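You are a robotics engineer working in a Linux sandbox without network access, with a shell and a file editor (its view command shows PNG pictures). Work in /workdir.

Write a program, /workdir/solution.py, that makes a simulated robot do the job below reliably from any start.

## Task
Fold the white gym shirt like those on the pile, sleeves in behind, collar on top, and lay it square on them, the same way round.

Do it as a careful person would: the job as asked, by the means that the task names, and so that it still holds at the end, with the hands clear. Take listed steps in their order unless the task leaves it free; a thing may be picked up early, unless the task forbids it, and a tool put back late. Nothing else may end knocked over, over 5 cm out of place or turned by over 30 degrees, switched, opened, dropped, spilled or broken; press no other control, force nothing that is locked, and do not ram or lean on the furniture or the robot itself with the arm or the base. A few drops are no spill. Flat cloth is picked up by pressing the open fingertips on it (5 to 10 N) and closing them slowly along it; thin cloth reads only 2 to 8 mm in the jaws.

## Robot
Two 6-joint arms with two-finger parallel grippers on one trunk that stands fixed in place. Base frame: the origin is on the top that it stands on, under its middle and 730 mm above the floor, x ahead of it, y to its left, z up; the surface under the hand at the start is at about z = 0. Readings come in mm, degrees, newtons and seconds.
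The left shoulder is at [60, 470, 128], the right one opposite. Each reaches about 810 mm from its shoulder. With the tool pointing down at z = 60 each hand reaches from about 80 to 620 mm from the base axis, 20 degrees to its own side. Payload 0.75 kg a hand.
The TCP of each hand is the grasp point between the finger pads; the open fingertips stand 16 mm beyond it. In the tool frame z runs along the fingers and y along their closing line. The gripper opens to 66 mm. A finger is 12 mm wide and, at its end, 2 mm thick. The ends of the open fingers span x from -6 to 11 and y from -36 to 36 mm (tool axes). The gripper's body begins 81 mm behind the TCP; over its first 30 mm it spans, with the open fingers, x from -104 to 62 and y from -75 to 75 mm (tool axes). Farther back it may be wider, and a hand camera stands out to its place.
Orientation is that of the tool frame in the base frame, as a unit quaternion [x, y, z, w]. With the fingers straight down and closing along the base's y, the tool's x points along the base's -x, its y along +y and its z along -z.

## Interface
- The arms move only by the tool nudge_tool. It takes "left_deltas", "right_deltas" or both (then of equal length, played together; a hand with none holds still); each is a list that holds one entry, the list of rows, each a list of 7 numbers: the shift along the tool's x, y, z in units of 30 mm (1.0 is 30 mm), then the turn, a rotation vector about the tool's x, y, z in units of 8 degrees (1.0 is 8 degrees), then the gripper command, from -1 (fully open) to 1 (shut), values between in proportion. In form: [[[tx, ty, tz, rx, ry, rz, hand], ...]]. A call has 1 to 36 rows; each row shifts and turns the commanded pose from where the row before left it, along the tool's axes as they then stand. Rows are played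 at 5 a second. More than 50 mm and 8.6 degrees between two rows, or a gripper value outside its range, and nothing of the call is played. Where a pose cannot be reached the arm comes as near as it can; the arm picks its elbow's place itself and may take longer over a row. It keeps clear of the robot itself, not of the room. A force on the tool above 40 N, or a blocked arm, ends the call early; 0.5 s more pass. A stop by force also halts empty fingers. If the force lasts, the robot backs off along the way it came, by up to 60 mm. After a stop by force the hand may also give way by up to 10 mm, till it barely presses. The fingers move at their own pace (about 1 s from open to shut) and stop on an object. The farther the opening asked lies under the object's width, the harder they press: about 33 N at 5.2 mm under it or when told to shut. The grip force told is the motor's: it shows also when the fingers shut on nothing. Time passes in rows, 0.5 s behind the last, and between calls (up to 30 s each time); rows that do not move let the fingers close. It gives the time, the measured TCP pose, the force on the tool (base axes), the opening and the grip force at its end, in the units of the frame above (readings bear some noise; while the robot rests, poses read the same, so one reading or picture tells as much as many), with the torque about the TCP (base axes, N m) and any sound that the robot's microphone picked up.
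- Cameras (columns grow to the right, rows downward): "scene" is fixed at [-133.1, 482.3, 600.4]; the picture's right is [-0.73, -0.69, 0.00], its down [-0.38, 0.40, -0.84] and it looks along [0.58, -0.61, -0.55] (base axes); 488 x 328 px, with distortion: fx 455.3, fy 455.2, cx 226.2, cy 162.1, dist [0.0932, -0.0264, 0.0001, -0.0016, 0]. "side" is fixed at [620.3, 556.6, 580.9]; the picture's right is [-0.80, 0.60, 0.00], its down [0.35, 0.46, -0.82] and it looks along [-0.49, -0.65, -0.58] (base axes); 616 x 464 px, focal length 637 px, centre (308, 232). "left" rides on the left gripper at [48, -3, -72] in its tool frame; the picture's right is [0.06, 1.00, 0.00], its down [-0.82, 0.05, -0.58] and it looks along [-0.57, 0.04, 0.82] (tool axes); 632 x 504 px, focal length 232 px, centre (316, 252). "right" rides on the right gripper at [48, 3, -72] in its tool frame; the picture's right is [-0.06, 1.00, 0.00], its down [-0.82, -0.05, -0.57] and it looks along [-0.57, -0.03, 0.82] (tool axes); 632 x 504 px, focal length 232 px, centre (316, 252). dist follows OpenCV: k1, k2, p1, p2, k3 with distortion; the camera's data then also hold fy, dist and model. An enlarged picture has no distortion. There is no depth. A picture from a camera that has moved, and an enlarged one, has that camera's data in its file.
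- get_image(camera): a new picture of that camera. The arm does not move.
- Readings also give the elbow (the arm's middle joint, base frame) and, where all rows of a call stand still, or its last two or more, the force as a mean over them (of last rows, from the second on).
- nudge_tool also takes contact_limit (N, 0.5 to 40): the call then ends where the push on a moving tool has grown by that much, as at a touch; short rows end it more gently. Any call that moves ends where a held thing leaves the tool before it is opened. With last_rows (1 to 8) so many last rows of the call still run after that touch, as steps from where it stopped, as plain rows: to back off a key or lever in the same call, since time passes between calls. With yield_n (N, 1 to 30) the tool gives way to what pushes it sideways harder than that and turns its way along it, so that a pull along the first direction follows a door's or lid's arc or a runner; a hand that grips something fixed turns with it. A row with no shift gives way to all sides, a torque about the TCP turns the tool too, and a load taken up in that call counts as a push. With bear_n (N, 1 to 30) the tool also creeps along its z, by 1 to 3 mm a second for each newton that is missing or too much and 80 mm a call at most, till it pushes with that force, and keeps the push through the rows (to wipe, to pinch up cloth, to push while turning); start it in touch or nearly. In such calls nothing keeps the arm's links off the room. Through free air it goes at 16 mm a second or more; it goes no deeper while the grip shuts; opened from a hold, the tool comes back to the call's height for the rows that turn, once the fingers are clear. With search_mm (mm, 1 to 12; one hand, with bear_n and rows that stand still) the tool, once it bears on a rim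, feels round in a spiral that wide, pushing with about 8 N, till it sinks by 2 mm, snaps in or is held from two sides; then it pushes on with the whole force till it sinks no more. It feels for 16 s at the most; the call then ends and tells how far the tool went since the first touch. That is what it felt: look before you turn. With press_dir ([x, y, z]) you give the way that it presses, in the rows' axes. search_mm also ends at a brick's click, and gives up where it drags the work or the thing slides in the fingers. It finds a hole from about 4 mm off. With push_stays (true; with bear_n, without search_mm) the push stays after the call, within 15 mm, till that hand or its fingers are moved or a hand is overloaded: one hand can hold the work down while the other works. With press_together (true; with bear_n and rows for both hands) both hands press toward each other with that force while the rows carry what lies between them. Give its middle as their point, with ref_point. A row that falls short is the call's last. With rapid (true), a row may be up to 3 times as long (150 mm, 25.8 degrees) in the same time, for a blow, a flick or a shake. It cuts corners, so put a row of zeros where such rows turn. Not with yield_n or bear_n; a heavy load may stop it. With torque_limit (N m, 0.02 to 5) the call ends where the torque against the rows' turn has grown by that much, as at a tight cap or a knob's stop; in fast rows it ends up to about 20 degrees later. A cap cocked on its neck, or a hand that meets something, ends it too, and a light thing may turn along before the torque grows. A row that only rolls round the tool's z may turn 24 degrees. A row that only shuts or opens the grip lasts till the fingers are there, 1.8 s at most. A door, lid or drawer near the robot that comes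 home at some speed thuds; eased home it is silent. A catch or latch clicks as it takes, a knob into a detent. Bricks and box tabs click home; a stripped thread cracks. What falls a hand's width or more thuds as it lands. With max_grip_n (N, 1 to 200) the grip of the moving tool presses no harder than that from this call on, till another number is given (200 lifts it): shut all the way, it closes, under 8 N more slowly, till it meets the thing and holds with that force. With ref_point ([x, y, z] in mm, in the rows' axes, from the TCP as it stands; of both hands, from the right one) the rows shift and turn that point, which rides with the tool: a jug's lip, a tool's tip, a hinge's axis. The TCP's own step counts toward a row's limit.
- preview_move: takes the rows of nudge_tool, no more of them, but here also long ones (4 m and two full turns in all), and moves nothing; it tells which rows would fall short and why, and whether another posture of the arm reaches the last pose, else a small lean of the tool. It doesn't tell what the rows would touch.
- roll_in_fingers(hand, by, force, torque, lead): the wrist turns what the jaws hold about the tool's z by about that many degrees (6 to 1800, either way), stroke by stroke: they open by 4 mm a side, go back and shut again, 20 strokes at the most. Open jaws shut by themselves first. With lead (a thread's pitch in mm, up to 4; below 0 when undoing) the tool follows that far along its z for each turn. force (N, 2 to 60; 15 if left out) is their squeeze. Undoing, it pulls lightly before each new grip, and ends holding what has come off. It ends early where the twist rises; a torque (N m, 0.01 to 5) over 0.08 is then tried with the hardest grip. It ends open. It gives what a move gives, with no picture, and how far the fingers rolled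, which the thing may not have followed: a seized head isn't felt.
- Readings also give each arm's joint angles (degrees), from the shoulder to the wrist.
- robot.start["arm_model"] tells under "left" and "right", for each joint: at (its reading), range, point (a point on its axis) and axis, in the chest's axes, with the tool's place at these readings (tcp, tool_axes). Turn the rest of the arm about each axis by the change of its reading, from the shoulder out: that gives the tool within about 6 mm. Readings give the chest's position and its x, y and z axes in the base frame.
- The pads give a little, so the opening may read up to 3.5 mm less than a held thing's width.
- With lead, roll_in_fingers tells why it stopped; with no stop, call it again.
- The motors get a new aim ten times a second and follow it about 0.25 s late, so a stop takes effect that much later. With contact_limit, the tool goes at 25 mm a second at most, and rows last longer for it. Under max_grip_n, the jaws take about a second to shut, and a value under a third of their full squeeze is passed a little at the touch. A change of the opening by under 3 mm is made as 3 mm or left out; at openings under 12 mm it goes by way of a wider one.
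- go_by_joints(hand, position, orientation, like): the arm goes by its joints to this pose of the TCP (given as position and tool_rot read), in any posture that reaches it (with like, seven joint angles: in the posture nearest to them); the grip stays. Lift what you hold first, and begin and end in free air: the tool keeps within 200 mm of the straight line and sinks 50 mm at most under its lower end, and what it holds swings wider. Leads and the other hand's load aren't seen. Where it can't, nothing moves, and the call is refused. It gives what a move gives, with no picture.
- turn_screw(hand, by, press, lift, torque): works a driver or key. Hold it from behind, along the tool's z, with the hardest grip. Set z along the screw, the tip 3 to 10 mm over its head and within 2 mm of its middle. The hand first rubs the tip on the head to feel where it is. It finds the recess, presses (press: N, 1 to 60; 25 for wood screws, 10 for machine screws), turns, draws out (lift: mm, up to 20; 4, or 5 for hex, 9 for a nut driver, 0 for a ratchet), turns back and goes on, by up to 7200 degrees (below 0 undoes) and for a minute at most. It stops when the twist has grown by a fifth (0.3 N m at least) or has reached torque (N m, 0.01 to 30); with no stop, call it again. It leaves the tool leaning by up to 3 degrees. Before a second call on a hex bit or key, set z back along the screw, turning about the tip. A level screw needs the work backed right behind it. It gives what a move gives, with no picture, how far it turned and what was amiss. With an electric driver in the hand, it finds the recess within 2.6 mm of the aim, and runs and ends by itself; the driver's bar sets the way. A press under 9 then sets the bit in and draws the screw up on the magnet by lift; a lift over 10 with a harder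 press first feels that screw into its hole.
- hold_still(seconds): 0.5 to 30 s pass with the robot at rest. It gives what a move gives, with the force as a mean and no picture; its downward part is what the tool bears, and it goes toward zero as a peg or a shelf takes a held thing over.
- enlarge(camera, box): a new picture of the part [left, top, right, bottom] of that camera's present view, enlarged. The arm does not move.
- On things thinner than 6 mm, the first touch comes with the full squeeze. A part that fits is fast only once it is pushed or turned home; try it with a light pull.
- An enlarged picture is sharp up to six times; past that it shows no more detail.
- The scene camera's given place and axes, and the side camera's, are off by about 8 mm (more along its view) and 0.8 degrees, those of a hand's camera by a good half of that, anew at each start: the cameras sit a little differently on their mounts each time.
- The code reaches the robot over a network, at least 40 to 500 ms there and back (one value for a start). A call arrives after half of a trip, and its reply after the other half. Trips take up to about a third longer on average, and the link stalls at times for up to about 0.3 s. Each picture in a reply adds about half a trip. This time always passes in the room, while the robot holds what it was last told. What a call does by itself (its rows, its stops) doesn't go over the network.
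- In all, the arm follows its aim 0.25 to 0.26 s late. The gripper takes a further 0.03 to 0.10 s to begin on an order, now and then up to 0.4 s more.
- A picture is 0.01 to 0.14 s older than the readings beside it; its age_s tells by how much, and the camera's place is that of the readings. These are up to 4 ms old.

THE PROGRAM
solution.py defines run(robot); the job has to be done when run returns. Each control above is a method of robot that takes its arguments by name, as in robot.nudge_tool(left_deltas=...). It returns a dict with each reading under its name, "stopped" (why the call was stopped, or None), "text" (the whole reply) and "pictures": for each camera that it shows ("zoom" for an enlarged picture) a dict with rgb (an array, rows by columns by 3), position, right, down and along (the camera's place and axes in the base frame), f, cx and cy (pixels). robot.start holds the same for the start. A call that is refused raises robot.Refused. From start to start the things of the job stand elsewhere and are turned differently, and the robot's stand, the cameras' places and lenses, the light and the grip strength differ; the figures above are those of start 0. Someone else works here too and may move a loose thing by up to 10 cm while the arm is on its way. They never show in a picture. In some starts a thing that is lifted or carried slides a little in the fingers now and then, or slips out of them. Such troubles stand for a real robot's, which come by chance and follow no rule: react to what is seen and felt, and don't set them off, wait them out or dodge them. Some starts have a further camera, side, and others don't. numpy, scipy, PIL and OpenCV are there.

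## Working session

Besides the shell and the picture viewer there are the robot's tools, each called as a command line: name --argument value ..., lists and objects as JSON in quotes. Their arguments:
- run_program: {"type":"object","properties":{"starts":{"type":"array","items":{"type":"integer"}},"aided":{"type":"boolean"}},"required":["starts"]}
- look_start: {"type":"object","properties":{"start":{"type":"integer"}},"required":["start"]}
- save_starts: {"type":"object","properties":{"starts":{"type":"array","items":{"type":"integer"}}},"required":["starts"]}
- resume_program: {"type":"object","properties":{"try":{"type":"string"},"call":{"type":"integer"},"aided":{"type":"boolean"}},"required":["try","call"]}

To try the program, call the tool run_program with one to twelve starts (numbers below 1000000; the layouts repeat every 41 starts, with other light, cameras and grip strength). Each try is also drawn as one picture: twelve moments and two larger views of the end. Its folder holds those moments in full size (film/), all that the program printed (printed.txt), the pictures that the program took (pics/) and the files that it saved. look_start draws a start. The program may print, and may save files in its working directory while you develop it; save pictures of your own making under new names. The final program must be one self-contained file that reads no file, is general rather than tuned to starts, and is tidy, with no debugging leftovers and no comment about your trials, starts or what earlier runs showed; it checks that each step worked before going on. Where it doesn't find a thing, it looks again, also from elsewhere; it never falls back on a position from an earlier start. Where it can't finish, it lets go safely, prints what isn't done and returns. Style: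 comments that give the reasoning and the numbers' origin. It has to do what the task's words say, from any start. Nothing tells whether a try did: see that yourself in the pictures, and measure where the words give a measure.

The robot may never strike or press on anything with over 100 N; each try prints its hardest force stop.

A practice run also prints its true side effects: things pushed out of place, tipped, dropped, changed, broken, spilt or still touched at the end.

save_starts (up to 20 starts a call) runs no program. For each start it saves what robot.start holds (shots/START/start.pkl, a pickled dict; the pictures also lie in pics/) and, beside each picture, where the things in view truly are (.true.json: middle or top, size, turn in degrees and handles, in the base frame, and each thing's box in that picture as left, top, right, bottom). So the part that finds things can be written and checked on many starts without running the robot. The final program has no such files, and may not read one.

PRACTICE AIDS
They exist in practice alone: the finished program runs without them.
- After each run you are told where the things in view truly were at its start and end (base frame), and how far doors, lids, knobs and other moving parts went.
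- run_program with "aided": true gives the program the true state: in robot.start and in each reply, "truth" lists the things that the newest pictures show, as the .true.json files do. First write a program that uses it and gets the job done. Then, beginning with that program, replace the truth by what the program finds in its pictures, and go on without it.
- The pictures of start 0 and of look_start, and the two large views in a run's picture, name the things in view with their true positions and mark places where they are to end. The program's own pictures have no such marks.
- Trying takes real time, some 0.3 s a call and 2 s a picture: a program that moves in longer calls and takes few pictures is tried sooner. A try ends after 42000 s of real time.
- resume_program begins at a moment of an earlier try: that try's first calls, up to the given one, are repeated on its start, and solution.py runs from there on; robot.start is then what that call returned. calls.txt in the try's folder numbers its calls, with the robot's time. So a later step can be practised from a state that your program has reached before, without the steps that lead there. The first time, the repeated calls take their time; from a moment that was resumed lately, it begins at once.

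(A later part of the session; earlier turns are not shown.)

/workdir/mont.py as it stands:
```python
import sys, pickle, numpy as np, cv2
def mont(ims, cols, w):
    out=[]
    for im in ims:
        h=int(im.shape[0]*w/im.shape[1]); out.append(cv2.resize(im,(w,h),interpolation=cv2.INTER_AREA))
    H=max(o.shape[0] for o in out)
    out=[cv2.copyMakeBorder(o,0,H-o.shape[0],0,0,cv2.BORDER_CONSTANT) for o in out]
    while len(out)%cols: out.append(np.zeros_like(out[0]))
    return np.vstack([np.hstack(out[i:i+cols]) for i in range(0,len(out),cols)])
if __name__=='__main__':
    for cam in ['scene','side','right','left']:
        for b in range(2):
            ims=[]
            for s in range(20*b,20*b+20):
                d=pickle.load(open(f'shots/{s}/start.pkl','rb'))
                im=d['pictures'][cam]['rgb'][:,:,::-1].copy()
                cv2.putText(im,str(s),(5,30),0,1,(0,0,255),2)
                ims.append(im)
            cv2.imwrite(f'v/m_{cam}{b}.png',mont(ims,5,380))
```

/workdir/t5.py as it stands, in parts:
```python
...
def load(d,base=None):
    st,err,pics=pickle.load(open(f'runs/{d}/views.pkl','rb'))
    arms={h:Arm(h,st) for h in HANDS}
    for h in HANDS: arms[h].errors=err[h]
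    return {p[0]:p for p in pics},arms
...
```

run_program --starts '[14,17,28,34,36,1,3,7,11,23,24,32]' --aided true

```text
start 14: the program ran to its end; ended at 148 s after 109 calls; force stops 0; side effects: none; picture: runs/020_start14/film.png
truly, at the start (base frame, mm): white gym shirt middle [347.0, 102.0, 2.0], its own corners (two of the hem, then the upper outer ends) [[95.0, -31.0, 2.0], [140.0, 299.0, 2.0], [495.0, 337.0, 3.0], [426.0, -163.0, 3.0]], the middle of its top edge [548.0, 75.0, 2.0], 100% lying open; folded gym shirt middle [246.0, -242.0, 31.0], turned -67.0 degrees; folded gym shirt middle [259.0, -245.0, 10.0], turned -70.0 degrees; peg basket middle [362.0, 520.0, 35.0], turned -90.0 degrees
truly, at the end (base frame, mm): white gym shirt middle [257.0, -254.0, 54.0], its own corners (two of the hem, then the upper outer ends) [[334.0, -185.0, 53.0], [347.0, -280.0, 52.0], [311.0, -327.0, 49.0], [317.0, -223.0, 50.0]], the middle of its top edge [359.0, -225.0, 43.0], 28% lying open; folded gym shirt middle [246.0, -242.0, 31.0], turned -67.0 degrees; folded gym shirt middle [259.0, -245.0, 10.0], turned -70.0 degrees; peg basket middle [362.0, 520.0, 35.0], turned -90.0 degrees
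None

start 17: the program ran to its end; ended at 195 s after 115 calls; force stops 0; side effects: none; picture: runs/020_start17/film.png
truly, at the start (base frame, mm): white gym shirt middle [290.0, 126.0, 2.0], its own corners (two of the hem, then the upper outer ends) [[83.0, -70.0, 2.0], [38.0, 260.0, 2.0], [370.0, 391.0, 3.0], [437.0, -109.0, 3.0]], the middle of its top edge [491.0, 153.0, 2.0], 100% lying open; peg basket middle [312.0, 570.0, 35.0], turned -90.0 degrees; folded gym shirt middle [139.0, -260.0, 31.0], turned -98.0 degrees; folded gym shirt middle [148.0, -276.0, 10.0], turned -101.0 degrees
truly, at the end (base frame, mm): white gym shirt middle [153.0, -245.0, 54.0], its own corners (two of the hem, then the upper outer ends) [[255.0, -222.0, 50.0], [238.0, -287.0, 51.0], [206.0, -267.0, 48.0], [180.0, -292.0, 59.0]], the middle of its top edge [249.0, -264.0, 52.0], 26% lying open; folded gym shirt middle [136.0, -263.0, 31.0], turned -99.0 degrees; folded gym shirt middle [135.0, -274.0, 10.0], turned -98.0 degrees; peg basket middle [312.0, 570.0, 35.0], turned -90.0 degrees
{'dragn': 3.0}

start 28: the program ran to its end; ended at 211 s after 115 calls; force stops 0; side effects: none; picture: runs/020_start28/film.png
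truly, at the start (base frame, mm): white gym shirt middle [404.0, 129.0, 2.0], its own corners (two of the hem, then the upper outer ends) [[210.0, -80.0, 2.0], [144.0, 247.0, 2.0], [467.0, 399.0, 3.0], [566.0, -95.0, 3.0]], the middle of its top edge [603.0, 169.0, 2.0], 100% lying open; folded gym shirt middle [211.0, -249.0, 31.0], turned -77.0 degrees; folded gym shirt middle [225.0, -248.0, 10.0], turned -79.0 degrees; peg basket middle [362.0, 520.0, 35.0], turned -90.0 degrees
truly, at the end (base frame, mm): white gym shirt middle [215.0, -248.0, 54.0], its own corners (two of the hem, then the upper outer ends) [[287.0, -181.0, 50.0], [309.0, -255.0, 53.0], [257.0, -342.0, 49.0], [252.0, -277.0, 65.0]], the middle of its top edge [324.0, -227.0, 37.0], 28% lying open; folded gym shirt middle [208.0, -249.0, 31.0], turned -78.0 degrees; folded gym shirt middle [223.0, -248.0, 10.0], turned -79.0 degrees; peg basket middle [362.0, 520.0, 35.0], turned -90.0 degrees
{'dragn': 3.0}

start 34: the program ran to its end; ended at 208 s after 127 calls; force stops 0; side effects: none; picture: runs/020_start34/film.png
truly, at the start (base frame, mm): white gym shirt middle [378.0, 128.0, 2.0], its own corners (two of the hem, then the upper outer ends) [[140.0, -30.0, 2.0], [153.0, 303.0, 2.0], [503.0, 376.0, 3.0], [483.0, -129.0, 3.0]], the middle of its top edge [581.0, 120.0, 2.0], 100% lying open; folded gym shirt middle [211.0, -167.0, 31.0], turned -68.0 degrees; folded gym shirt middle [224.0, -169.0, 10.0], turned -71.0 degrees; peg basket middle [362.0, 570.0, 35.0], turned -90.0 degrees
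truly, at the end (base frame, mm): white gym shirt middle [221.0, -165.0, 55.0], its own corners (two of the hem, then the upper outer ends) [[286.0, -54.0, 50.0], [320.0, -166.0, 52.0], [272.0, -260.0, 30.0], [222.0, -93.0, 49.0]], the middle of its top edge [320.0, -125.0, 36.0], 29% lying open; folded gym shirt middle [203.0, -166.0, 31.0], turned -71.0 degrees; folded gym shirt middle [226.0, -169.0, 10.0], turned -70.0 degrees; peg basket middle [362.0, 570.0, 35.0], turned -90.0 degrees
None

start 36: the program ran to its end; ended at 186 s after 118 calls; force stops 0; side effects: none; picture: runs/020_start36/film.png
truly, at the start (base frame, mm): white gym shirt middle [342.0, 80.0, 2.0], its own corners (two of the hem, then the upper outer ends) [[121.0, -101.0, 2.0], [101.0, 231.0, 2.0], [441.0, 338.0, 3.0], [470.0, -165.0, 2.0]], the middle of its top edge [545.0, 92.0, 2.0], 100% lying open; folded gym shirt middle [210.0, -239.0, 31.0], turned -62.0 degrees; folded gym shirt middle [222.0, -244.0, 10.0], turned -64.0 degrees; peg basket middle [362.0, 520.0, 35.0], turned -90.0 degrees
truly, at the end (base frame, mm): white gym shirt middle [209.0, -240.0, 54.0], its own corners (two of the hem, then the upper outer ends) [[280.0, -157.0, 56.0], [312.0, -239.0, 52.0], [281.0, -310.0, 49.0], [230.0, -200.0, 47.0]], the middle of its top edge [300.0, -199.0, 60.0], 27% lying open; folded gym shirt middle [207.0, -245.0, 31.0], turned -62.0 degrees; folded gym shirt middle [227.0, -244.0, 10.0], turned -64.0 degrees; peg basket middle [362.0, 520.0, 35.0], turned -90.0 degrees
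None

start 1: the program ran to its end; ended at 185 s after 113 calls; force stops 0; side effects: none; picture: runs/020_start1/film.png
truly, at the start (base frame, mm): white gym shirt middle [416.0, 35.0, 2.0], its own corners (two of the hem, then the upper outer ends) [[214.0, -167.0, 2.0], [161.0, 162.0, 2.0], [488.0, 302.0, 3.0], [570.0, -195.0, 3.0]], the middle of its top edge [616.0, 68.0, 2.0], 100% lying open; peg basket middle [312.0, 470.0, 35.0], turned -90.0 degrees; folded gym shirt middle [399.0, -407.0, 31.0], turned -75.0 degrees; folded gym shirt middle [413.0, -406.0, 10.0], turned -78.0 degrees
truly, at the end (base frame, mm): white gym shirt middle [392.0, -397.0, 54.0], its own corners (two of the hem, then the upper outer ends) [[444.0, -307.0, 50.0], [461.0, -418.0, 54.0], [434.0, -379.0, 50.0], [423.0, -398.0, 59.0]], the middle of its top edge [506.0, -369.0, 60.0], 28% lying open; folded gym shirt middle [395.0, -415.0, 31.0], turned -74.0 degrees; folded gym shirt middle [413.0, -411.0, 10.0], turned -75.0 degrees
{'dragn': 3.0}

start 3: the program ran to its end; ended at 192 s after 113 calls; force stops 0; side effects: none; picture: runs/020_start3/film.png
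truly, at the start (base frame, mm): white gym shirt middle [386.0, 15.0, 2.0], its own corners (two of the hem, then the upper outer ends) [[177.0, -179.0, 2.0], [136.0, 151.0, 2.0], [469.0, 279.0, 3.0], [531.0, -221.0, 3.0]], the middle of its top edge [587.0, 40.0, 2.0], 100% lying open; peg basket middle [312.0, 470.0, 35.0], turned -90.0 degrees; folded gym shirt middle [328.0, -445.0, 31.0], turned -98.0 degrees; folded gym shirt middle [337.0, -460.0, 10.0], turned -100.0 degrees
truly, at the end (base frame, mm): white gym shirt middle [320.0, -438.0, 55.0], its own corners (two of the hem, then the upper outer ends) [[411.0, -395.0, 52.0], [388.0, -490.0, 66.0], [357.0, -427.0, 47.0], [334.0, -466.0, 55.0]], the middle of its top edge [431.0, -472.0, 55.0], 28% lying open; folded gym shirt middle [323.0, -445.0, 31.0], turned -97.0 degrees; folded gym shirt middle [335.0, -467.0, 10.0], turned -100.0 degrees
None

start 7: the program ran to its end; ended at 187 s after 124 calls; force stops 0; side effects: none; picture: runs/020_start7/film.png
truly, at the start (base frame, mm): white gym shirt middle [379.0, 98.0, 2.0], its own corners (two of the hem, then the upper outer ends) [[151.0, -72.0, 2.0], [145.0, 260.0, 2.0], [490.0, 352.0, 3.0], [498.0, -152.0, 3.0]], the middle of its top edge [582.0, 102.0, 2.0], 100% lying open; folded gym shirt middle [291.0, -322.0, 31.0], turned -115.0 degrees; peg basket middle [362.0, 520.0, 35.0], turned -90.0 degrees; folded gym shirt middle [295.0, -328.0, 10.0], turned -118.0 degrees
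truly, at the end (base frame, mm): white gym shirt middle [378.0, -137.0, 15.0], its own corners (two of the hem, then the upper outer ends) [[460.0, -145.0, 18.0], [428.0, -220.0, 8.0], [415.0, -193.0, 9.0], [392.0, -183.0, 22.0]], the middle of its top edge [488.0, -170.0, 2.0], 27% lying open; folded gym shirt middle [279.0, -289.0, 31.0], turned -124.0 degrees; folded gym shirt middle [288.0, -351.0, 10.0], turned -114.0 degrees; peg basket middle [362.0, 520.0, 35.0], turned -90.0 degrees
{'dragn': 3.0}

start 11: the program ran to its end; ended at 208 s after 127 calls; force stops 0; side effects: none; picture: runs/020_start11/film.png
truly, at the start (base frame, mm): white gym shirt middle [416.0, 111.0, 2.0], its own corners (two of the hem, then the upper outer ends) [[136.0, 55.0, 2.0], [273.0, 359.0, 2.0], [624.0, 294.0, 3.0], [416.0, -166.0, 3.0]], the middle of its top edge [600.0, 28.0, 2.0], 100% lying open; folded gym shirt middle [178.0, -245.0, 31.0], turned -94.0 degrees; folded gym shirt middle [188.0, -257.0, 10.0], turned -97.0 degrees; peg basket middle [362.0, 520.0, 35.0], turned -90.0 degrees
truly, at the end (base frame, mm): white gym shirt middle [189.0, -11.0, 13.0], its own corners (two of the hem, then the upper outer ends) [[285.0, 27.0, 11.0], [265.0, -70.0, 12.0], [227.0, -8.0, 5.0], [201.0, -46.0, 13.0]], the middle of its top edge [302.0, -31.0, 2.0], 29% lying open; folded gym shirt middle [162.0, -206.0, 31.0], turned -102.0 degrees; folded gym shirt middle [191.0, -276.0, 10.0], turned -93.0 degrees; peg basket middle [362.0, 520.0, 35.0], turned -90.0 degrees
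None

start 23: the program ran to its end; ended at 188 s after 122 calls; force stops 0; side effects: none; picture: runs/020_start23/film.png
truly, at the start (base frame, mm): white gym shirt middle [342.0, 111.0, 2.0], its own corners (two of the hem, then the upper outer ends) [[170.0, -117.0, 2.0], [71.0, 201.0, 2.0], [375.0, 385.0, 3.0], [527.0, -96.0, 3.0]], the middle of its top edge [535.0, 171.0, 2.0], 100% lying open; folded gym shirt middle [322.0, -308.0, 31.0], turned -118.0 degrees; folded gym shirt middle [326.0, -315.0, 10.0], turned -120.0 degrees; peg basket middle [362.0, 520.0, 35.0], turned -90.0 degrees
truly, at the end (base frame, mm): white gym shirt middle [426.0, -111.0, 13.0], its own corners (two of the hem, then the upper outer ends) [[521.0, -103.0, 9.0], [482.0, -170.0, 9.0], [489.0, -134.0, 12.0], [431.0, -163.0, 17.0]], the middle of its top edge [525.0, -164.0, 2.0], 29% lying open; folded gym shirt middle [319.0, -276.0, 31.0], turned -126.0 degrees; folded gym shirt middle [313.0, -338.0, 10.0], turned -119.0 degrees; peg basket middle [362.0, 520.0, 35.0], turned -90.0 degrees
{'gu': -12}

start 24: the program ran to its end; ended at 216 s after 137 calls; force stops 0; side effects: gym pile was pushed out of place; picture: runs/020_start24/film.png
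truly, at the start (base frame, mm): white gym shirt middle [343.0, 118.0, 2.0], its own corners (two of the hem, then the upper outer ends) [[82.0, 2.0, 2.0], [150.0, 328.0, 2.0], [507.0, 342.0, 3.0], [404.0, -153.0, 3.0]], the middle of its top edge [542.0, 77.0, 2.0], 100% lying open; folded gym shirt middle [435.0, -301.0, 31.0], turned -102.0 degrees; folded gym shirt middle [443.0, -314.0, 10.0], turned -104.0 degrees; peg basket middle [362.0, 520.0, 35.0], turned -90.0 degrees
truly, at the end (base frame, mm): white gym shirt middle [495.0, 26.0, 12.0], its own corners (two of the hem, then the upper outer ends) [[583.0, 57.0, 9.0], [565.0, -5.0, 10.0], [509.0, -52.0, 7.0], [518.0, -25.0, 27.0]], the middle of its top edge [613.0, 3.0, 2.0], 29% lying open; folded gym shirt middle [455.0, -143.0, 22.0], turned -103.0 degrees; folded gym shirt middle [443.0, -304.0, 10.0], turned -102.0 degrees; peg basket middle [362.0, 520.0, 35.0], turned -90.0 degrees
{'gu': 0}

start 32: the program ran to its end; ended at 227 s after 140 calls; force stops 0; side effects: none; picture: runs/020_start32/film.png
truly, at the start (base frame, mm): white gym shirt middle [380.0, 185.0, 2.0], its own corners (two of the hem, then the upper outer ends) [[195.0, -33.0, 2.0], [115.0, 290.0, 2.0], [431.0, 457.0, 3.0], [552.0, -33.0, 3.0]], the middle of its top edge [577.0, 233.0, 2.0], 100% lying open; folded gym shirt middle [168.0, -194.0, 31.0], turned -120.0 degrees; peg basket middle [312.0, 570.0, 35.0], turned -90.0 degrees; folded gym shirt middle [171.0, -202.0, 10.0], turned -122.0 degrees
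truly, at the end (base frame, mm): white gym shirt middle [334.0, -61.0, 13.0], its own corners (two of the hem, then the upper outer ends) [[407.0, -114.0, 8.0], [351.0, -152.0, 10.0], [364.0, -115.0, 7.0], [346.0, -100.0, 10.0]], the middle of its top edge [410.0, -144.0, 2.0], 30% lying open; folded gym shirt middle [155.0, -218.0, 31.0], turned -140.0 degrees; folded gym shirt middle [172.0, -204.0, 10.0], turned -123.0 degrees; peg basket middle [312.0, 570.0, 35.0], turned -90.0 degrees
None
```

```bash
cd /workdir && for s in 7 11 23 24 32 1 3; do echo "== $s"; sed -n '/^pile /,$p' runs/020_start$s/log.txt | grep -E "^beside|PINCH|^under|^given|stopped|Not done|^room|hover|^R (end|beside|down)|reach" | cut -c1-170 | sed -e 's/  */ /g'; done
```

```text
== 7
room {-90: 20, 180: 20}
beside [-137.5 37.2] 22.513409297485254
beside [1.8 4.4] -4.367633722502887
R beside shirt c [-13. 219.] 12.0 corners [[-110, 313, 23], [-115, 130, 23], [102, 138, 5], [92, 319, 6]] top 34.0 neck [104. 232.] 2.0
R beside pile 31.0 [-7. -4.] turn 0.7
R beside pile 10.0 [-1. -7.] turn -2.3
 hover right [-13.8 6.3] 0.87
PINCH 0 51.627006931180595 {'right': 6.7}
under 0.7028125 0.24375
 hover right [-32. -6.4] 0.19
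PINCH 0 56.11631188171804 {'right': 7.4}
under 1.0 0.0
 hover right [-1.9 -4. ] 0.11
PINCH 0 58.0 {'right': 8.0}
under 1.0 0.0
Not done: the folded shirt cannot be taken by its edge
== 11
room {-90: 20, 180: 20}
beside [-51.4 278.8] 5.676010695882894
beside [0.4 1.3] -4.855173293305569
R beside shirt c [-14. 228.] 13.0 corners [[-105, 326, 26], [-113, 149, 16], [94, 138, 14], [99, 312, 19]] top 39.0 neck [102. 226.] 2.0
R beside pile 31.0 [-4. 0.] turn 1.0
R beside pile 10.0 [ 7. -11.] turn -2.0
 hover right [-15.7 1.3] 0.77
PINCH 0 51.627006931180595 {'right': 3.1}
under 0.84410155 0.0
 hover right [-2.4 -5.5] 0.60
PINCH 0 56.11631188171804 {'right': 5.3}
under 1.0 0.0
 hover right [-1.2 -4. ] 0.00
PINCH 0 58.0 {'right': 5.6}
under 0.62125 0.33929688
Not done: the folded shirt cannot be taken by its edge
== 23
room {-90: 20, 180: 20}
beside [-117.9 2.5] 23.427209126375374
beside [-2. 4.9] -1.3432749571466616
R beside shirt c [ -6. 224.] 12.0 corners [[-108, 313, 21], [-99, 134, 12], [108, 132, 7], [95, 315, 15]] top 37.0 neck [107. 227.] 2.0
R beside pile 31.0 [3. 7.] turn 1.8
R beside pile 10.0 [10. 3.] turn -0.2
 hover right [-1.3 -1.2] 1.00
PINCH 0 51.627006931180595 {'right': 4.4}
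under 0.77265626 0.0
 hover right [-3.4 -3. ] 1.00
PINCH 0 56.11631188171804 {'right': 3.3}
under 0.61464846 0.0
 hover right [0.6 3.4] 1.00
PINCH 0 58.0 {'right': 3.3}
under 0.96 0.0
Not done: the folded shirt cannot be taken by its edge
== 24
room {-90: 20, 180: np.float64(8.0)}
beside [-93.3 -13.3] 10.272470260514211
beside [-9.7 1.1] -1.946514446179151
R beside shirt c [-15. 233.] 12.0 corners [[-110, 331, 7], [-119, 147, 21], [101, 149, 12], [98, 324, 8]] top 32.0 neck [106. 237.] 2.0
R beside pile 31.0 [ 2. 12.] turn 1.4
R beside pile 10.0 [13. 1.] turn -0.6
 hover right [-3.2 0.2] 0.73
PINCH 0 51.627006931180595 {'right': 4.8}
under 0.92 0.0
 hover right [ 0. -0.7] 0.33
PINCH 0 56.11631188171804 {'right': 6.9}
under 1.0 0.0
 hover right [0. 0.] 0.00
PINCH 0 58.0 {'right': 0.0}
 hover right [0. 0.] 0.00
PINCH 1 58.0 {'right': 0.0}
 hover right [1.9 8.7] 0.14
PINCH 2 58.0 {'right': 0.0}
Not done: the folded shirt cannot be taken by its edge
== 32
room {-90: 20, 180: 20}
beside [-167.9 34.7] 46.126426826682035
beside [-4.9 10.7] -2.929562184272669
R beside shirt c [ -4. 224.] 12.0 corners [[-101, 326, 16], [-101, 130, 15], [98, 123, 14], [98, 323, 4]] top 32.0 neck [109. 229.] 2.0
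R beside pile 31.0 [-2. -4.] turn -0.7
R beside pile 10.0 [-2. 13.] turn 16.3
 hover right [-0.9 -0. ] 0.88
PINCH 0 51.627006931180595 {'right': 5.0}
under 1.0 0.0
 hover right [ 0.4 -0.5] 0.83
PINCH 0 56.11631188171804 {'right': 3.6}
under 1.0 0.0
 hover right [ 1.3 -1.2] 0.71
PINCH 0 58.0 {'right': 3.6}
under 0.60445315 0.36
Not done: the folded shirt cannot be taken by its edge
== 1
room {-90: 20, 180: np.float64(-16.0)}
beside [-132. 192.4] -18.73221017205205
beside [-0.8 2.5] -0.3668911918479978
R beside shirt c [-10. 230.] 11.0 corners [[99, 322, 8], [-114, 327, 17], [-112, 134, 9], [111, 144, 14]] top 29.0 neck [108. 225.] 2.0
R beside pile 31.0 [-4. -2.] turn -0.2
R beside pile 10.0 [ 9. -4.] turn -3.2
 hover right [-10.6 -3.3] 0.85
PINCH 0 51.627006931180595 {'right': 6.0}
under 0.04 0.96
given 84 [20.6 21.2 21.5]
given 81 [36.7 37.6 38.8]
R down shirt c [ -8. -35.] 55.0 corners [[97, 61, 47], [-109, 58, 61], [-99, -136, 45], [69, -93, 51]] top 90.0 neck [108. -39.] 62.0
R down pile 31.0 [-11. -52.] turn 0.8
R down pile 10.0 [ 8. -25.] turn -0.2
R end shirt c [-8. 10.] 54.0 corners [[95, 108, 42], [-111, 103, 56], [-98, -94, 45], [104, -7, 60]] top 89.0 neck [109. 7.] 60.0
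R end pile 31.0 [-10. -8.] turn 0.8
R end pile 10.0 [ 8. -9.] turn -0.2
== 3
room {-90: 20, 180: 20}
beside [-237.1 104.8] 4.107095670973138
beside [0.2 1.5] -2.11918658404997
R beside shirt c [ -3. 226.] 12.0 corners [[-91, 324, 24], [-99, 131, 5], [110, 132, 13], [101, 318, 10]] top 40.0 neck [113. 221.] 2.0
R beside pile 31.0 [9. 1.] turn 0.6
R beside pile 10.0 [ 20. -13.] turn -1.4
 hover right [ 1.1 -1. ] 0.84
PINCH 0 51.627006931180595 {'right': 5.4}
under 0.39671874 0.5898047
given 92 [22.1 22.4 24.7]
given 88 [47.2 48. 48.8]
R down shirt c [ 2. -43.] 55.0 corners [[-78, 60, 57], [-88, -134, 62], [85, -117, 48], [108, 42, 56]] top 87.0 neck [114. -61.] 57.0
R down pile 31.0 [ 5. -49.] turn 0.6
R down pile 10.0 [ 20. -34.] turn -1.4
R end shirt c [-0. 6.] 55.0 corners [[-82, 108, 54], [-90, -87, 62], [85, -68, 49], [105, 93, 55]] top 84.0 neck [115. -11.] 55.0
R end pile 31.0 [ 4. -0.] turn 1.6
R end pile 10.0 [ 19. -20.] turn -1.4
```

```bash
cd /workdir && cat sv.py; for s in 7 11 23 24 32 1 3; do grep -B9 -m1 "^under" runs/020_start$s/log.txt | grep -E "pic|PINCH| r tip" | cut -c1-150 | sed -e 's/  */ /g' | tr '\n' '|'; echo; done
```

```text
# sv.py run start 'n1,n2,..' cols width [crop]   -> v/show.png by call number; start may be a list a+b
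import sys,pickle,cv2,numpy as np
from mont import mont
run=sys.argv[1]; ims=[]
for s in sys.argv[2].split('+'):
    st,err,pics=pickle.load(open(f'runs/{run}_start{s}/views.pkl','rb'))
    sel=sys.argv[3].split(',')
    for q in sel:
        if q[0] in 'lrsc' and not q[0].isdigit():
            cam={'l':'left','r':'right','s':'side','c':'scene'}[q[0]]; L=[p for p in pics if p[1]==cam]
            got=eval('L[%s]'%q[1:]) if ':' in q else [L[int(q[1:])]] if -len(L)<=int(q[1:])<len(L) else []
        else: got=[p for p in pics if p[0]==int(q)]
        for n,cam,p,_,_ in got:
            im=cv2.imdecode(p['rgb'],1)[...,::-1].copy()
            if len(sys.argv)>6 and cam in('left','right'): x0,y0,x1,y1=map(int,sys.argv[6].split(',')); im=im[y0:y1,x0:x1].copy()
            cv2.putText(im,f'{s}:{n}{cam[0]}',(3,18),0,0.6,(0,0,255),2); ims.append(im)
cv2.imwrite('v/show.png',mont(ims,int(sys.argv[4]),int(sys.argv[5])))
 r tip [ 335.4 -191.2 16.1] err [ 0.5 1. -0.8] rot [ 0.1 -0.2 0.1] F [-2.3 -3.2 11.5] w 51.5| r tip [ 345.7 -173.3 7.7] err [-1.3 -2. 3.2] rot [-0. -0.1 -0.3] F [-2.7 -4.2 9.4] w 6.7|PINCH 0 51.627006931180595 {'right': 6.7}| #94 pic right [[467, -130, 17], [433, -199, 8], [419, -174, 7], [394, -163, 20]] [495.0, -158.0, 2.0] 34.0| r tip [ 341.3 -175.8 58.8] err [ -4.5 -2.6 -18.4] rot [-1.7 2.1 0.2] F [ 0.3 0.6 -5.1] w 4.5| #96 pic right [[460, -137, 16], [424, -206, 17], [409, -181, 11], [387, -167, 27]] [487.0, -165.0, 2.0] 67.0|
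 r tip [ 167.7 -110.1 16.5] err [-0.6 1.6 -4.4] rot [-0.1 0.2 -0.1] F [-0.6 -3. 8.7] w 51.8| r tip [171.4 -87.2 5.9] err [-0.2 0.2 1.1] rot [ 0.3 -0.1 -0.4] F [-1.1 -5.7 7. ] w 3.1|PINCH 0 51.627006931180595 {'right': 3.1}| #94 pic right [[283, 23, 12], [266, -67, 12], [226, -12, 5], [200, -49, 14]] [304.0, -30.0, 2.0] 38.0| r tip [169.3 -91.6 57.1] err [ -2.1 -4.4 -18.8] rot [-2.4 0.8 -0. ] F [ 0.1 0.2 -3.9] w 3.1| #96 pic right [[282, 22, 11], [265, -71, 15], [226, -13, 5], [200, -51, 13]] [300.0, -35.0, 2.0] 74.0|
 r tip [ 374.3 -193.3 14. ] err [ 1.8 2.7 -6.4] rot [-0. 0. -0.] F [-4.4 -2.8 7.1] w 51.4| r tip [ 388.2 -173.1 3.1] err [2. 0.4 0.7] rot [ 0.6 -0.2 -0. ] F [-4.8 -5.2 10.8] w 4.4|PINCH 0 51.627006931180595 {'right': 4.4}| #92 pic right [[517, -111, 9], [477, -171, 9], [489, -137, 9], [429, -163, 21]] [526.0, -167.0, 2.0] 36.0| r tip [ 383.7 -175.3 48.9] err [ -4.2 -2. -24.5] rot [-2.3 2. 0.2] F [ 1.4 -0.1 -3.9] w 4.1| #94 pic right [[516, -111, 9], [475, -175, 10], [487, -140, 10], [428, -165, 28]] [520.0, -169.0, 2.0] 71.0|
 r tip [ 458.7 -174. 16.5] err [ 0.5 0.6 -9.3] rot [-0.3 0.4 -0.3] F [-4.4 -3.2 7.4] w 51.6| r tip [ 466.8 -150.5 4. ] err [ 2. 1.3 -0.7] rot [ 0.4 -0.1 -0. ] F [-5.5 -4.8 9.2] w 4.8|PINCH 0 51.627006931180595 {'right': 4.8}| #92 pic right [[562, -50, 9], [540, -113, 10], [482, -166, 4], [492, -128, 18]] [591.0, -104.0, 2.0] 32.0| r tip [ 461.3 -152.5 45.8] err [ -5.2 -1.9 -28.5] rot [-1.7 2.4 0. ] F [-0.1 0.5 -4.3] w 4.2| #94 pic right [[562, -50, 9], [538, -115, 12], [481, -170, 7], [489, -131, 28]] [584.0, -108.0, 2.0] 68.0|
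 r tip [ 268.4 -118.3 23.1] err [ 0.9 0.6 -0.8] rot [0. 0. 0.] F [ 0.8 0.3 12.6] w 50.4| r tip [ 284. -106.6 4.4] err [-2.6 -2.4 -6.9] rot [-0.4 0.7 -0.3] F [-3. -4.6 8.4] w 5.0|PINCH 0 51.627006931180595 {'right': 5.0}| #107 pic right [[406, -116, 8], [352, -152, 10], [364, -117, 8], [346, -102, 11]] [410.0, -146.0, 2.0] 32.0| r tip [ 283.4 -111.5 55.1] err [ -0.6 -5. -19.3] rot [-2. 1.2 0.3] F [-0.7 -0.5 -3.3] w 3.6| #109 pic right [[405, -116, 8], [350, -154, 10], [363, -118, 8], [345, -102, 11]] [407.0, -147.0, 3.0] 70.0|
 r tip [ 353.5 -277.2 15.8] err [-0.8 1.5 -3.3] rot [-0. 0.1 0. ] F [ 1.3 -0.7 8.5] w 51.8| r tip [ 349. -255.1 5. ] err [ 1.4 -0.1 0.9] rot [ 0.4 -0.1 -0.4] F [-0.4 -2.3 11.9] w 6.0|PINCH 0 51.627006931180595 {'right': 6.0}| #93 pic right [[390, -102, 9], [418, -214, 10], [380, -168, 8], [365, -182, 15]] [449.0, -156.0, 2.0] 31.0| r tip [ 342.1 -256.8 57.6] err [ -6.8 -1.6 -17.1] rot [-1. 2.6 0.1] F [ 0.5 0.4 -3.4] w 4.3| #95 pic right [[390, -108, 9], [410, -223, 14], [376, -176, 8], [361, -188, 16]] [446.0, -167.0, 2.0] 71.0|
 r tip [ 335. -311.2 15.7] err [ 0.6 1.9 -2.3] rot [-0. -0.1 -0. ] F [-1.1 -1.1 9.3] w 51.3| r tip [ 337.7 -290.9 5.8] err [-1.6 -2.5 1.7] rot [ 0.2 -0.1 -0.2] F [-5.3 -4. 11.7] w 5.4|PINCH 0 51.627006931180595 {'right': 5.4}| #93 pic right [[438, -182, 13], [421, -270, 9], [388, -208, 6], [364, -243, 13]] [465.0, -243.0, 2.0] 39.0| r tip [ 332.7 -292.1 61.4] err [ -5. -1.2 -14.7] rot [-1.2 2.1 0.5] F [-1.1 -0.6 -4.4] w 5.1| #95 pic right [[435, -189, 13], [413, -279, 21], [385, -215, 6], [360, -250, 20]] [453.0, -255.0, 2.0] 77.0|
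```

```bash
cd /workdir && python3 - <<'E'
import pickle,cv2,numpy as np
from mont import mont
ims=[]
for s,ns in ((7,(89,94,96)),(11,(89,94,96)),(23,(88,92,94)),(24,(88,92,94)),(32,(103,107,109)),(1,(88,93,95)),(3,(88,93,95))):
    st,err,pics=pickle.load(open(f'runs/020_start{s}/views.pkl','rb'))
    k=[i for i,p in enumerate(pics) if p[0]==ns[1]][0]
    for n,cam,p,_,_ in pics[k-1:k+2]:
        im=cv2.imdecode(p['rgb'],1)[...,::-1][100:420,100:532].copy()
        cv2.putText(im,f'{s}:{n}',(3,18),0,0.6,(0,0,255),2); ims.append(im)
cv2.imwrite('v/show.png',mont(ims[:12],3,430)); cv2.imwrite('v/show2.png',mont(ims[12:],3,430))
E
```

```text
(no output)
```

View /workdir/v/show.png

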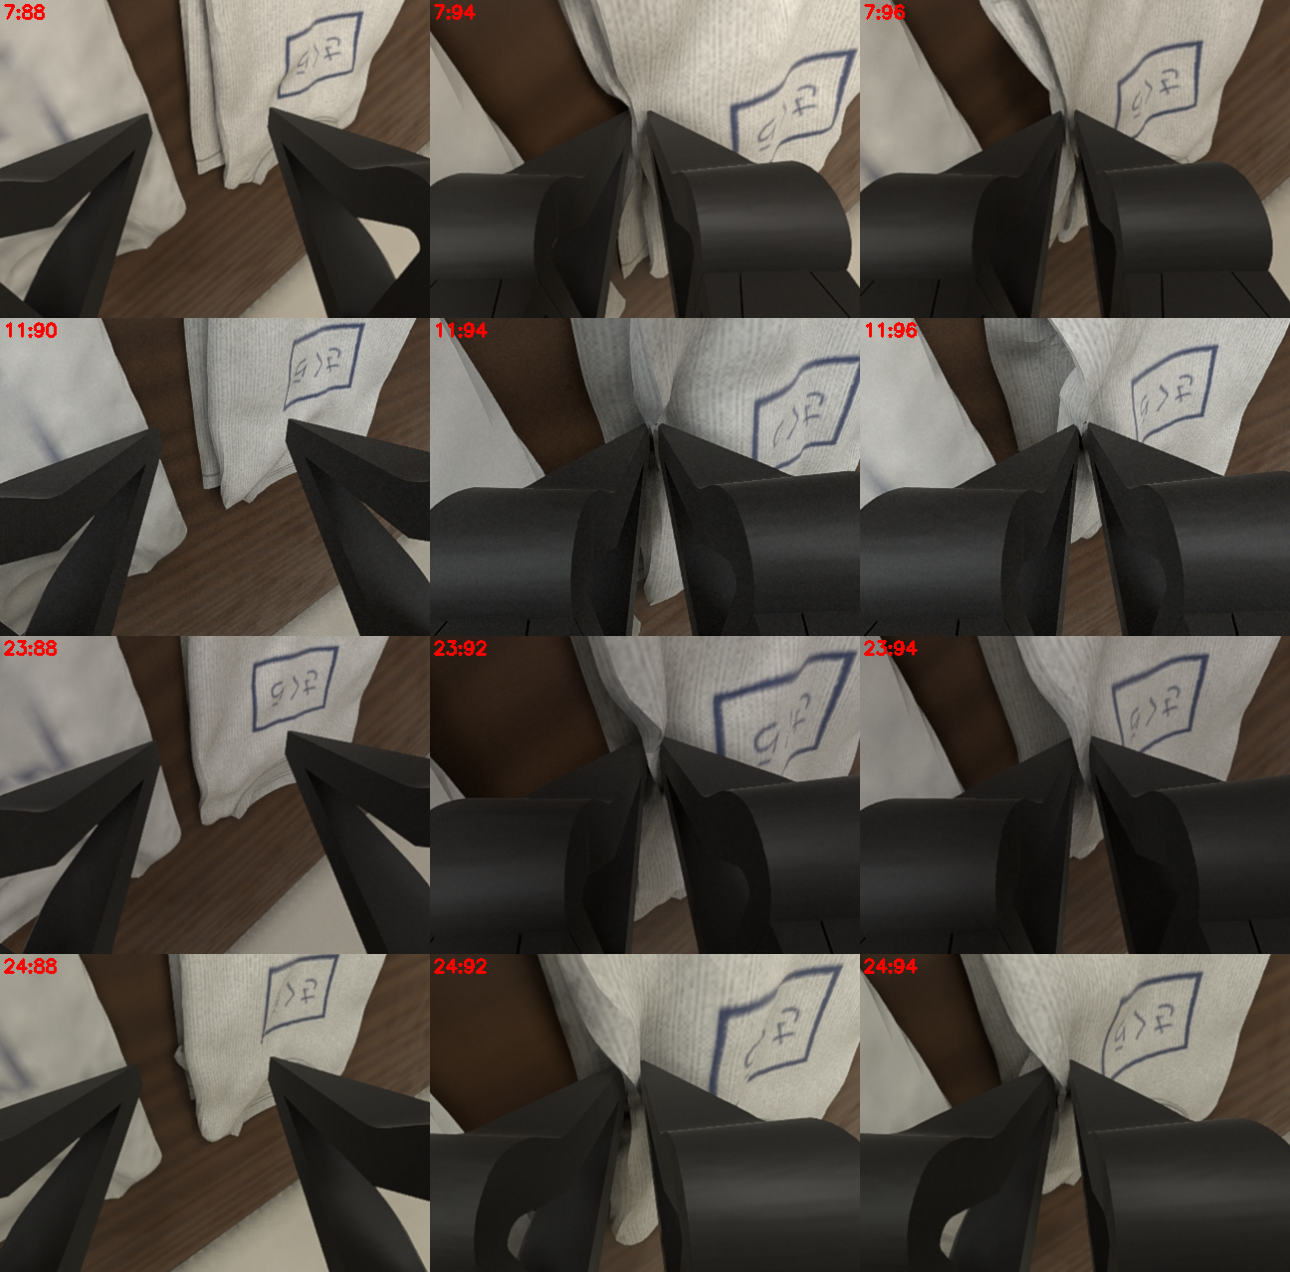

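View /workdir/v/show2.png

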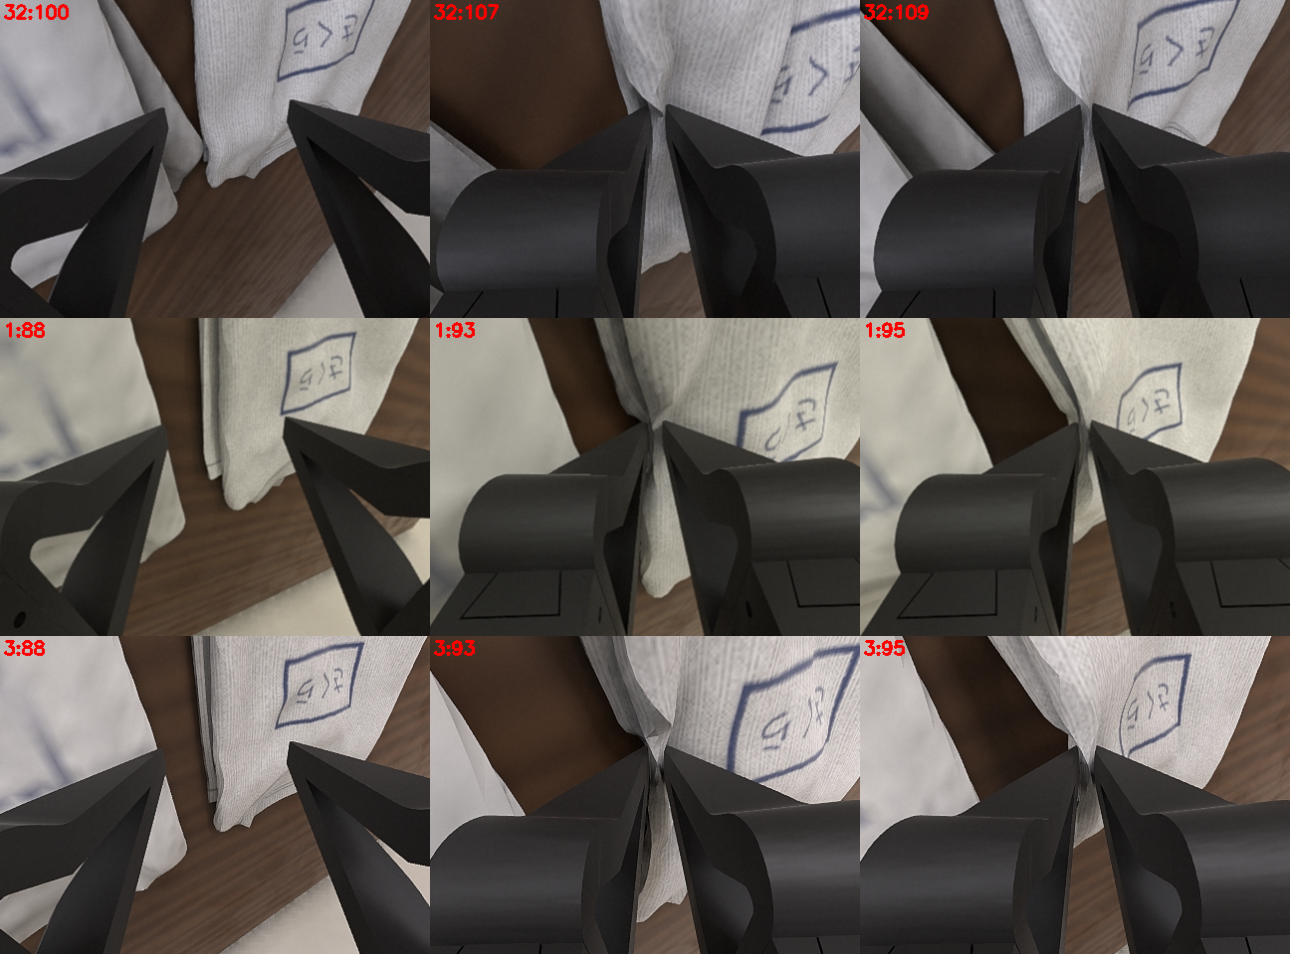

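```bash
cd /workdir && for s in 14 17 28 34 36; do echo "== $s"; sed -n '/^pile /,$p' runs/020_start$s/log.txt | grep -E "^beside|PINCH|^given|stopped|Not done|hover|^R (end|down)|reach" | cut -c1-170 | sed -e 's/  */ /g'; done; python3 rv.py 020 14+17+28+34+36+1+3 'r-1@58p' 4 340
```

```text
== 14
beside [ -58.3 -123.3] -24.3323130861493
beside [-0.6 4.4] -1.4277732923489737
 hover right [ 0.5 -1.9] 1.00
PINCH 0 51.627006931180595 {'right': 4.7}
given 80 [1.8 2.9 3.9]
given 76 [2.8 3.9 4.9]
R down shirt c [ 8. -13.] 55.0 corners [[114, 73, 61], [-77, 91, 49], [-101, -84, 55], [102, -112, 53]] top 77.0 neck [115. -24.] 43.0
R down pile 31.0 [3. 3.] turn 1.0
R down pile 10.0 [14. -5.] turn -2.0
R end shirt c [ 9. -13.] 54.0 corners [[114, 74, 60], [-77, 91, 48], [-100, -83, 54], [103, -112, 51]] top 77.0 neck [115. -24.] 43.0
R end pile 31.0 [3. 3.] turn 1.0
R end pile 10.0 [14. -5.] turn -2.0
== 17
beside [ -47.7 -298.1] 6.732413262737481
beside [-4.7 4. ] -2.177288465520803
 hover right [-4.2 -9.9] 0.56
PINCH 0 51.627006931180595 {'right': 2.0}
given 89 [21.5 22.8 24. ]
given 84 [38. 40.6 43.1]
R down shirt c [-29. 15.] 55.0 corners [[-134, 94, 51], [-112, -81, 63], [77, -67, 45], [65, 115, 33]] top 81.0 neck [70. 21.] 51.0
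R down pile 31.0 [-40. -7.] turn 5.5
R down pile 10.0 [ -8. -14.] turn 1.5
R end shirt c [10. 16.] 54.0 corners [[-88, 105, 49], [-84, -72, 62], [106, -78, 44], [112, 106, 31]] top 79.0 neck [107. 11.] 52.0
R end pile 31.0 [-4. -5.] turn -0.5
R end pile 10.0 [ -4. -16.] turn 0.5
== 28
beside [ -67.4 -184.7] -16.15783397149565
beside [-1.3 5.4] 0.1984731814924885
 hover right [-1.8 -1.9] 0.75
PINCH 0 51.627006931180595 {'right': 4.6}
given 88 [14.5 15.4 16. ]
given 83 [15.3 16.9 17.7]
R down shirt c [-7. 1.] 54.0 corners [[80, 109, 46], [-108, 93, 61], [-99, -89, 43], [100, -89, 63]] top 83.0 neck [104. 0.] 37.0
R down pile 31.0 [-15. 2.] turn -0.6
R down pile 10.0 [7. 0.] turn -1.6
R end shirt c [0. 2.] 54.0 corners [[105, 94, 57], [-101, 93, 61], [-93, -86, 43], [106, -92, 62]] top 82.0 neck [111. -2.] 37.0
R end pile 31.0 [-7. 2.] turn -0.6
R end pile 10.0 [ 8. -0.] turn -1.6
== 34
beside [ -87.8 -100.8] -29.45727235500823
beside [-1. -2.4] 0.4423303765383366
 hover right [-0.2 -0.3] 1.00
PINCH 0 51.627006931180595 {'right': 0.0}
 hover right [-0.8 -0.3] 1.00
PINCH 1 51.627006931180595 {'right': 2.0}
given 34 [25.5 25.7 25.9]
given 79 [26.9 27.9 28.3]
R down shirt c [-7. 4.] 56.0 corners [[90, 113, 38], [-100, 97, 65], [-92, -95, 49], [95, -83, 37]] top 101.0 neck [100. 6.] 36.0
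R down pile 31.0 [-24. 8.] turn -1.6
R down pile 10.0 [14. -3.] turn -0.6
R end shirt c [12. 2.] 55.0 corners [[109, 113, 39], [-83, 95, 65], [-73, -96, 48], [113, -84, 37]] top 101.0 neck [118. 4.] 36.0
R end pile 31.0 [-5. 7.] turn -1.6
R end pile 10.0 [15. -4.] turn -0.6
== 36
beside [-100.5 -88.7] -30.80993259335864
beside [-3.7 0.3] -1.6303314764904826
 hover right [ 4.6 -8.9] 0.71
PINCH 0 51.627006931180595 {'right': 4.8}
given 58 [14.4 15.4 16.3]
given 66 [15.2 16.7 17.8]
R down shirt c [-16. 5.] 54.0 corners [[84, 99, 52], [-105, 100, 64], [-112, -81, 44], [77, -92, 51]] top 78.0 neck [83. -1.] 59.0
R down pile 31.0 [-20. 2.] turn 1.2
R down pile 10.0 [ 5. -9.] turn -1.8
 #108 nudge_tool rows=16 {} t=174.4 (+3.9) wall=3408 stopped in row 16 (right hand): the arm was blocked (arm near the robot's body); the commanded pose is now the measu
R end shirt c [-5. 2.] 54.0 corners [[96, 96, 52], [-94, 96, 65], [-103, -84, 44], [88, -97, 50]] top 78.0 neck [95. -5.] 60.0
R end pile 31.0 [-9. -2.] turn 0.2
R end pile 10.0 [ 9. -10.] turn -1.8
```

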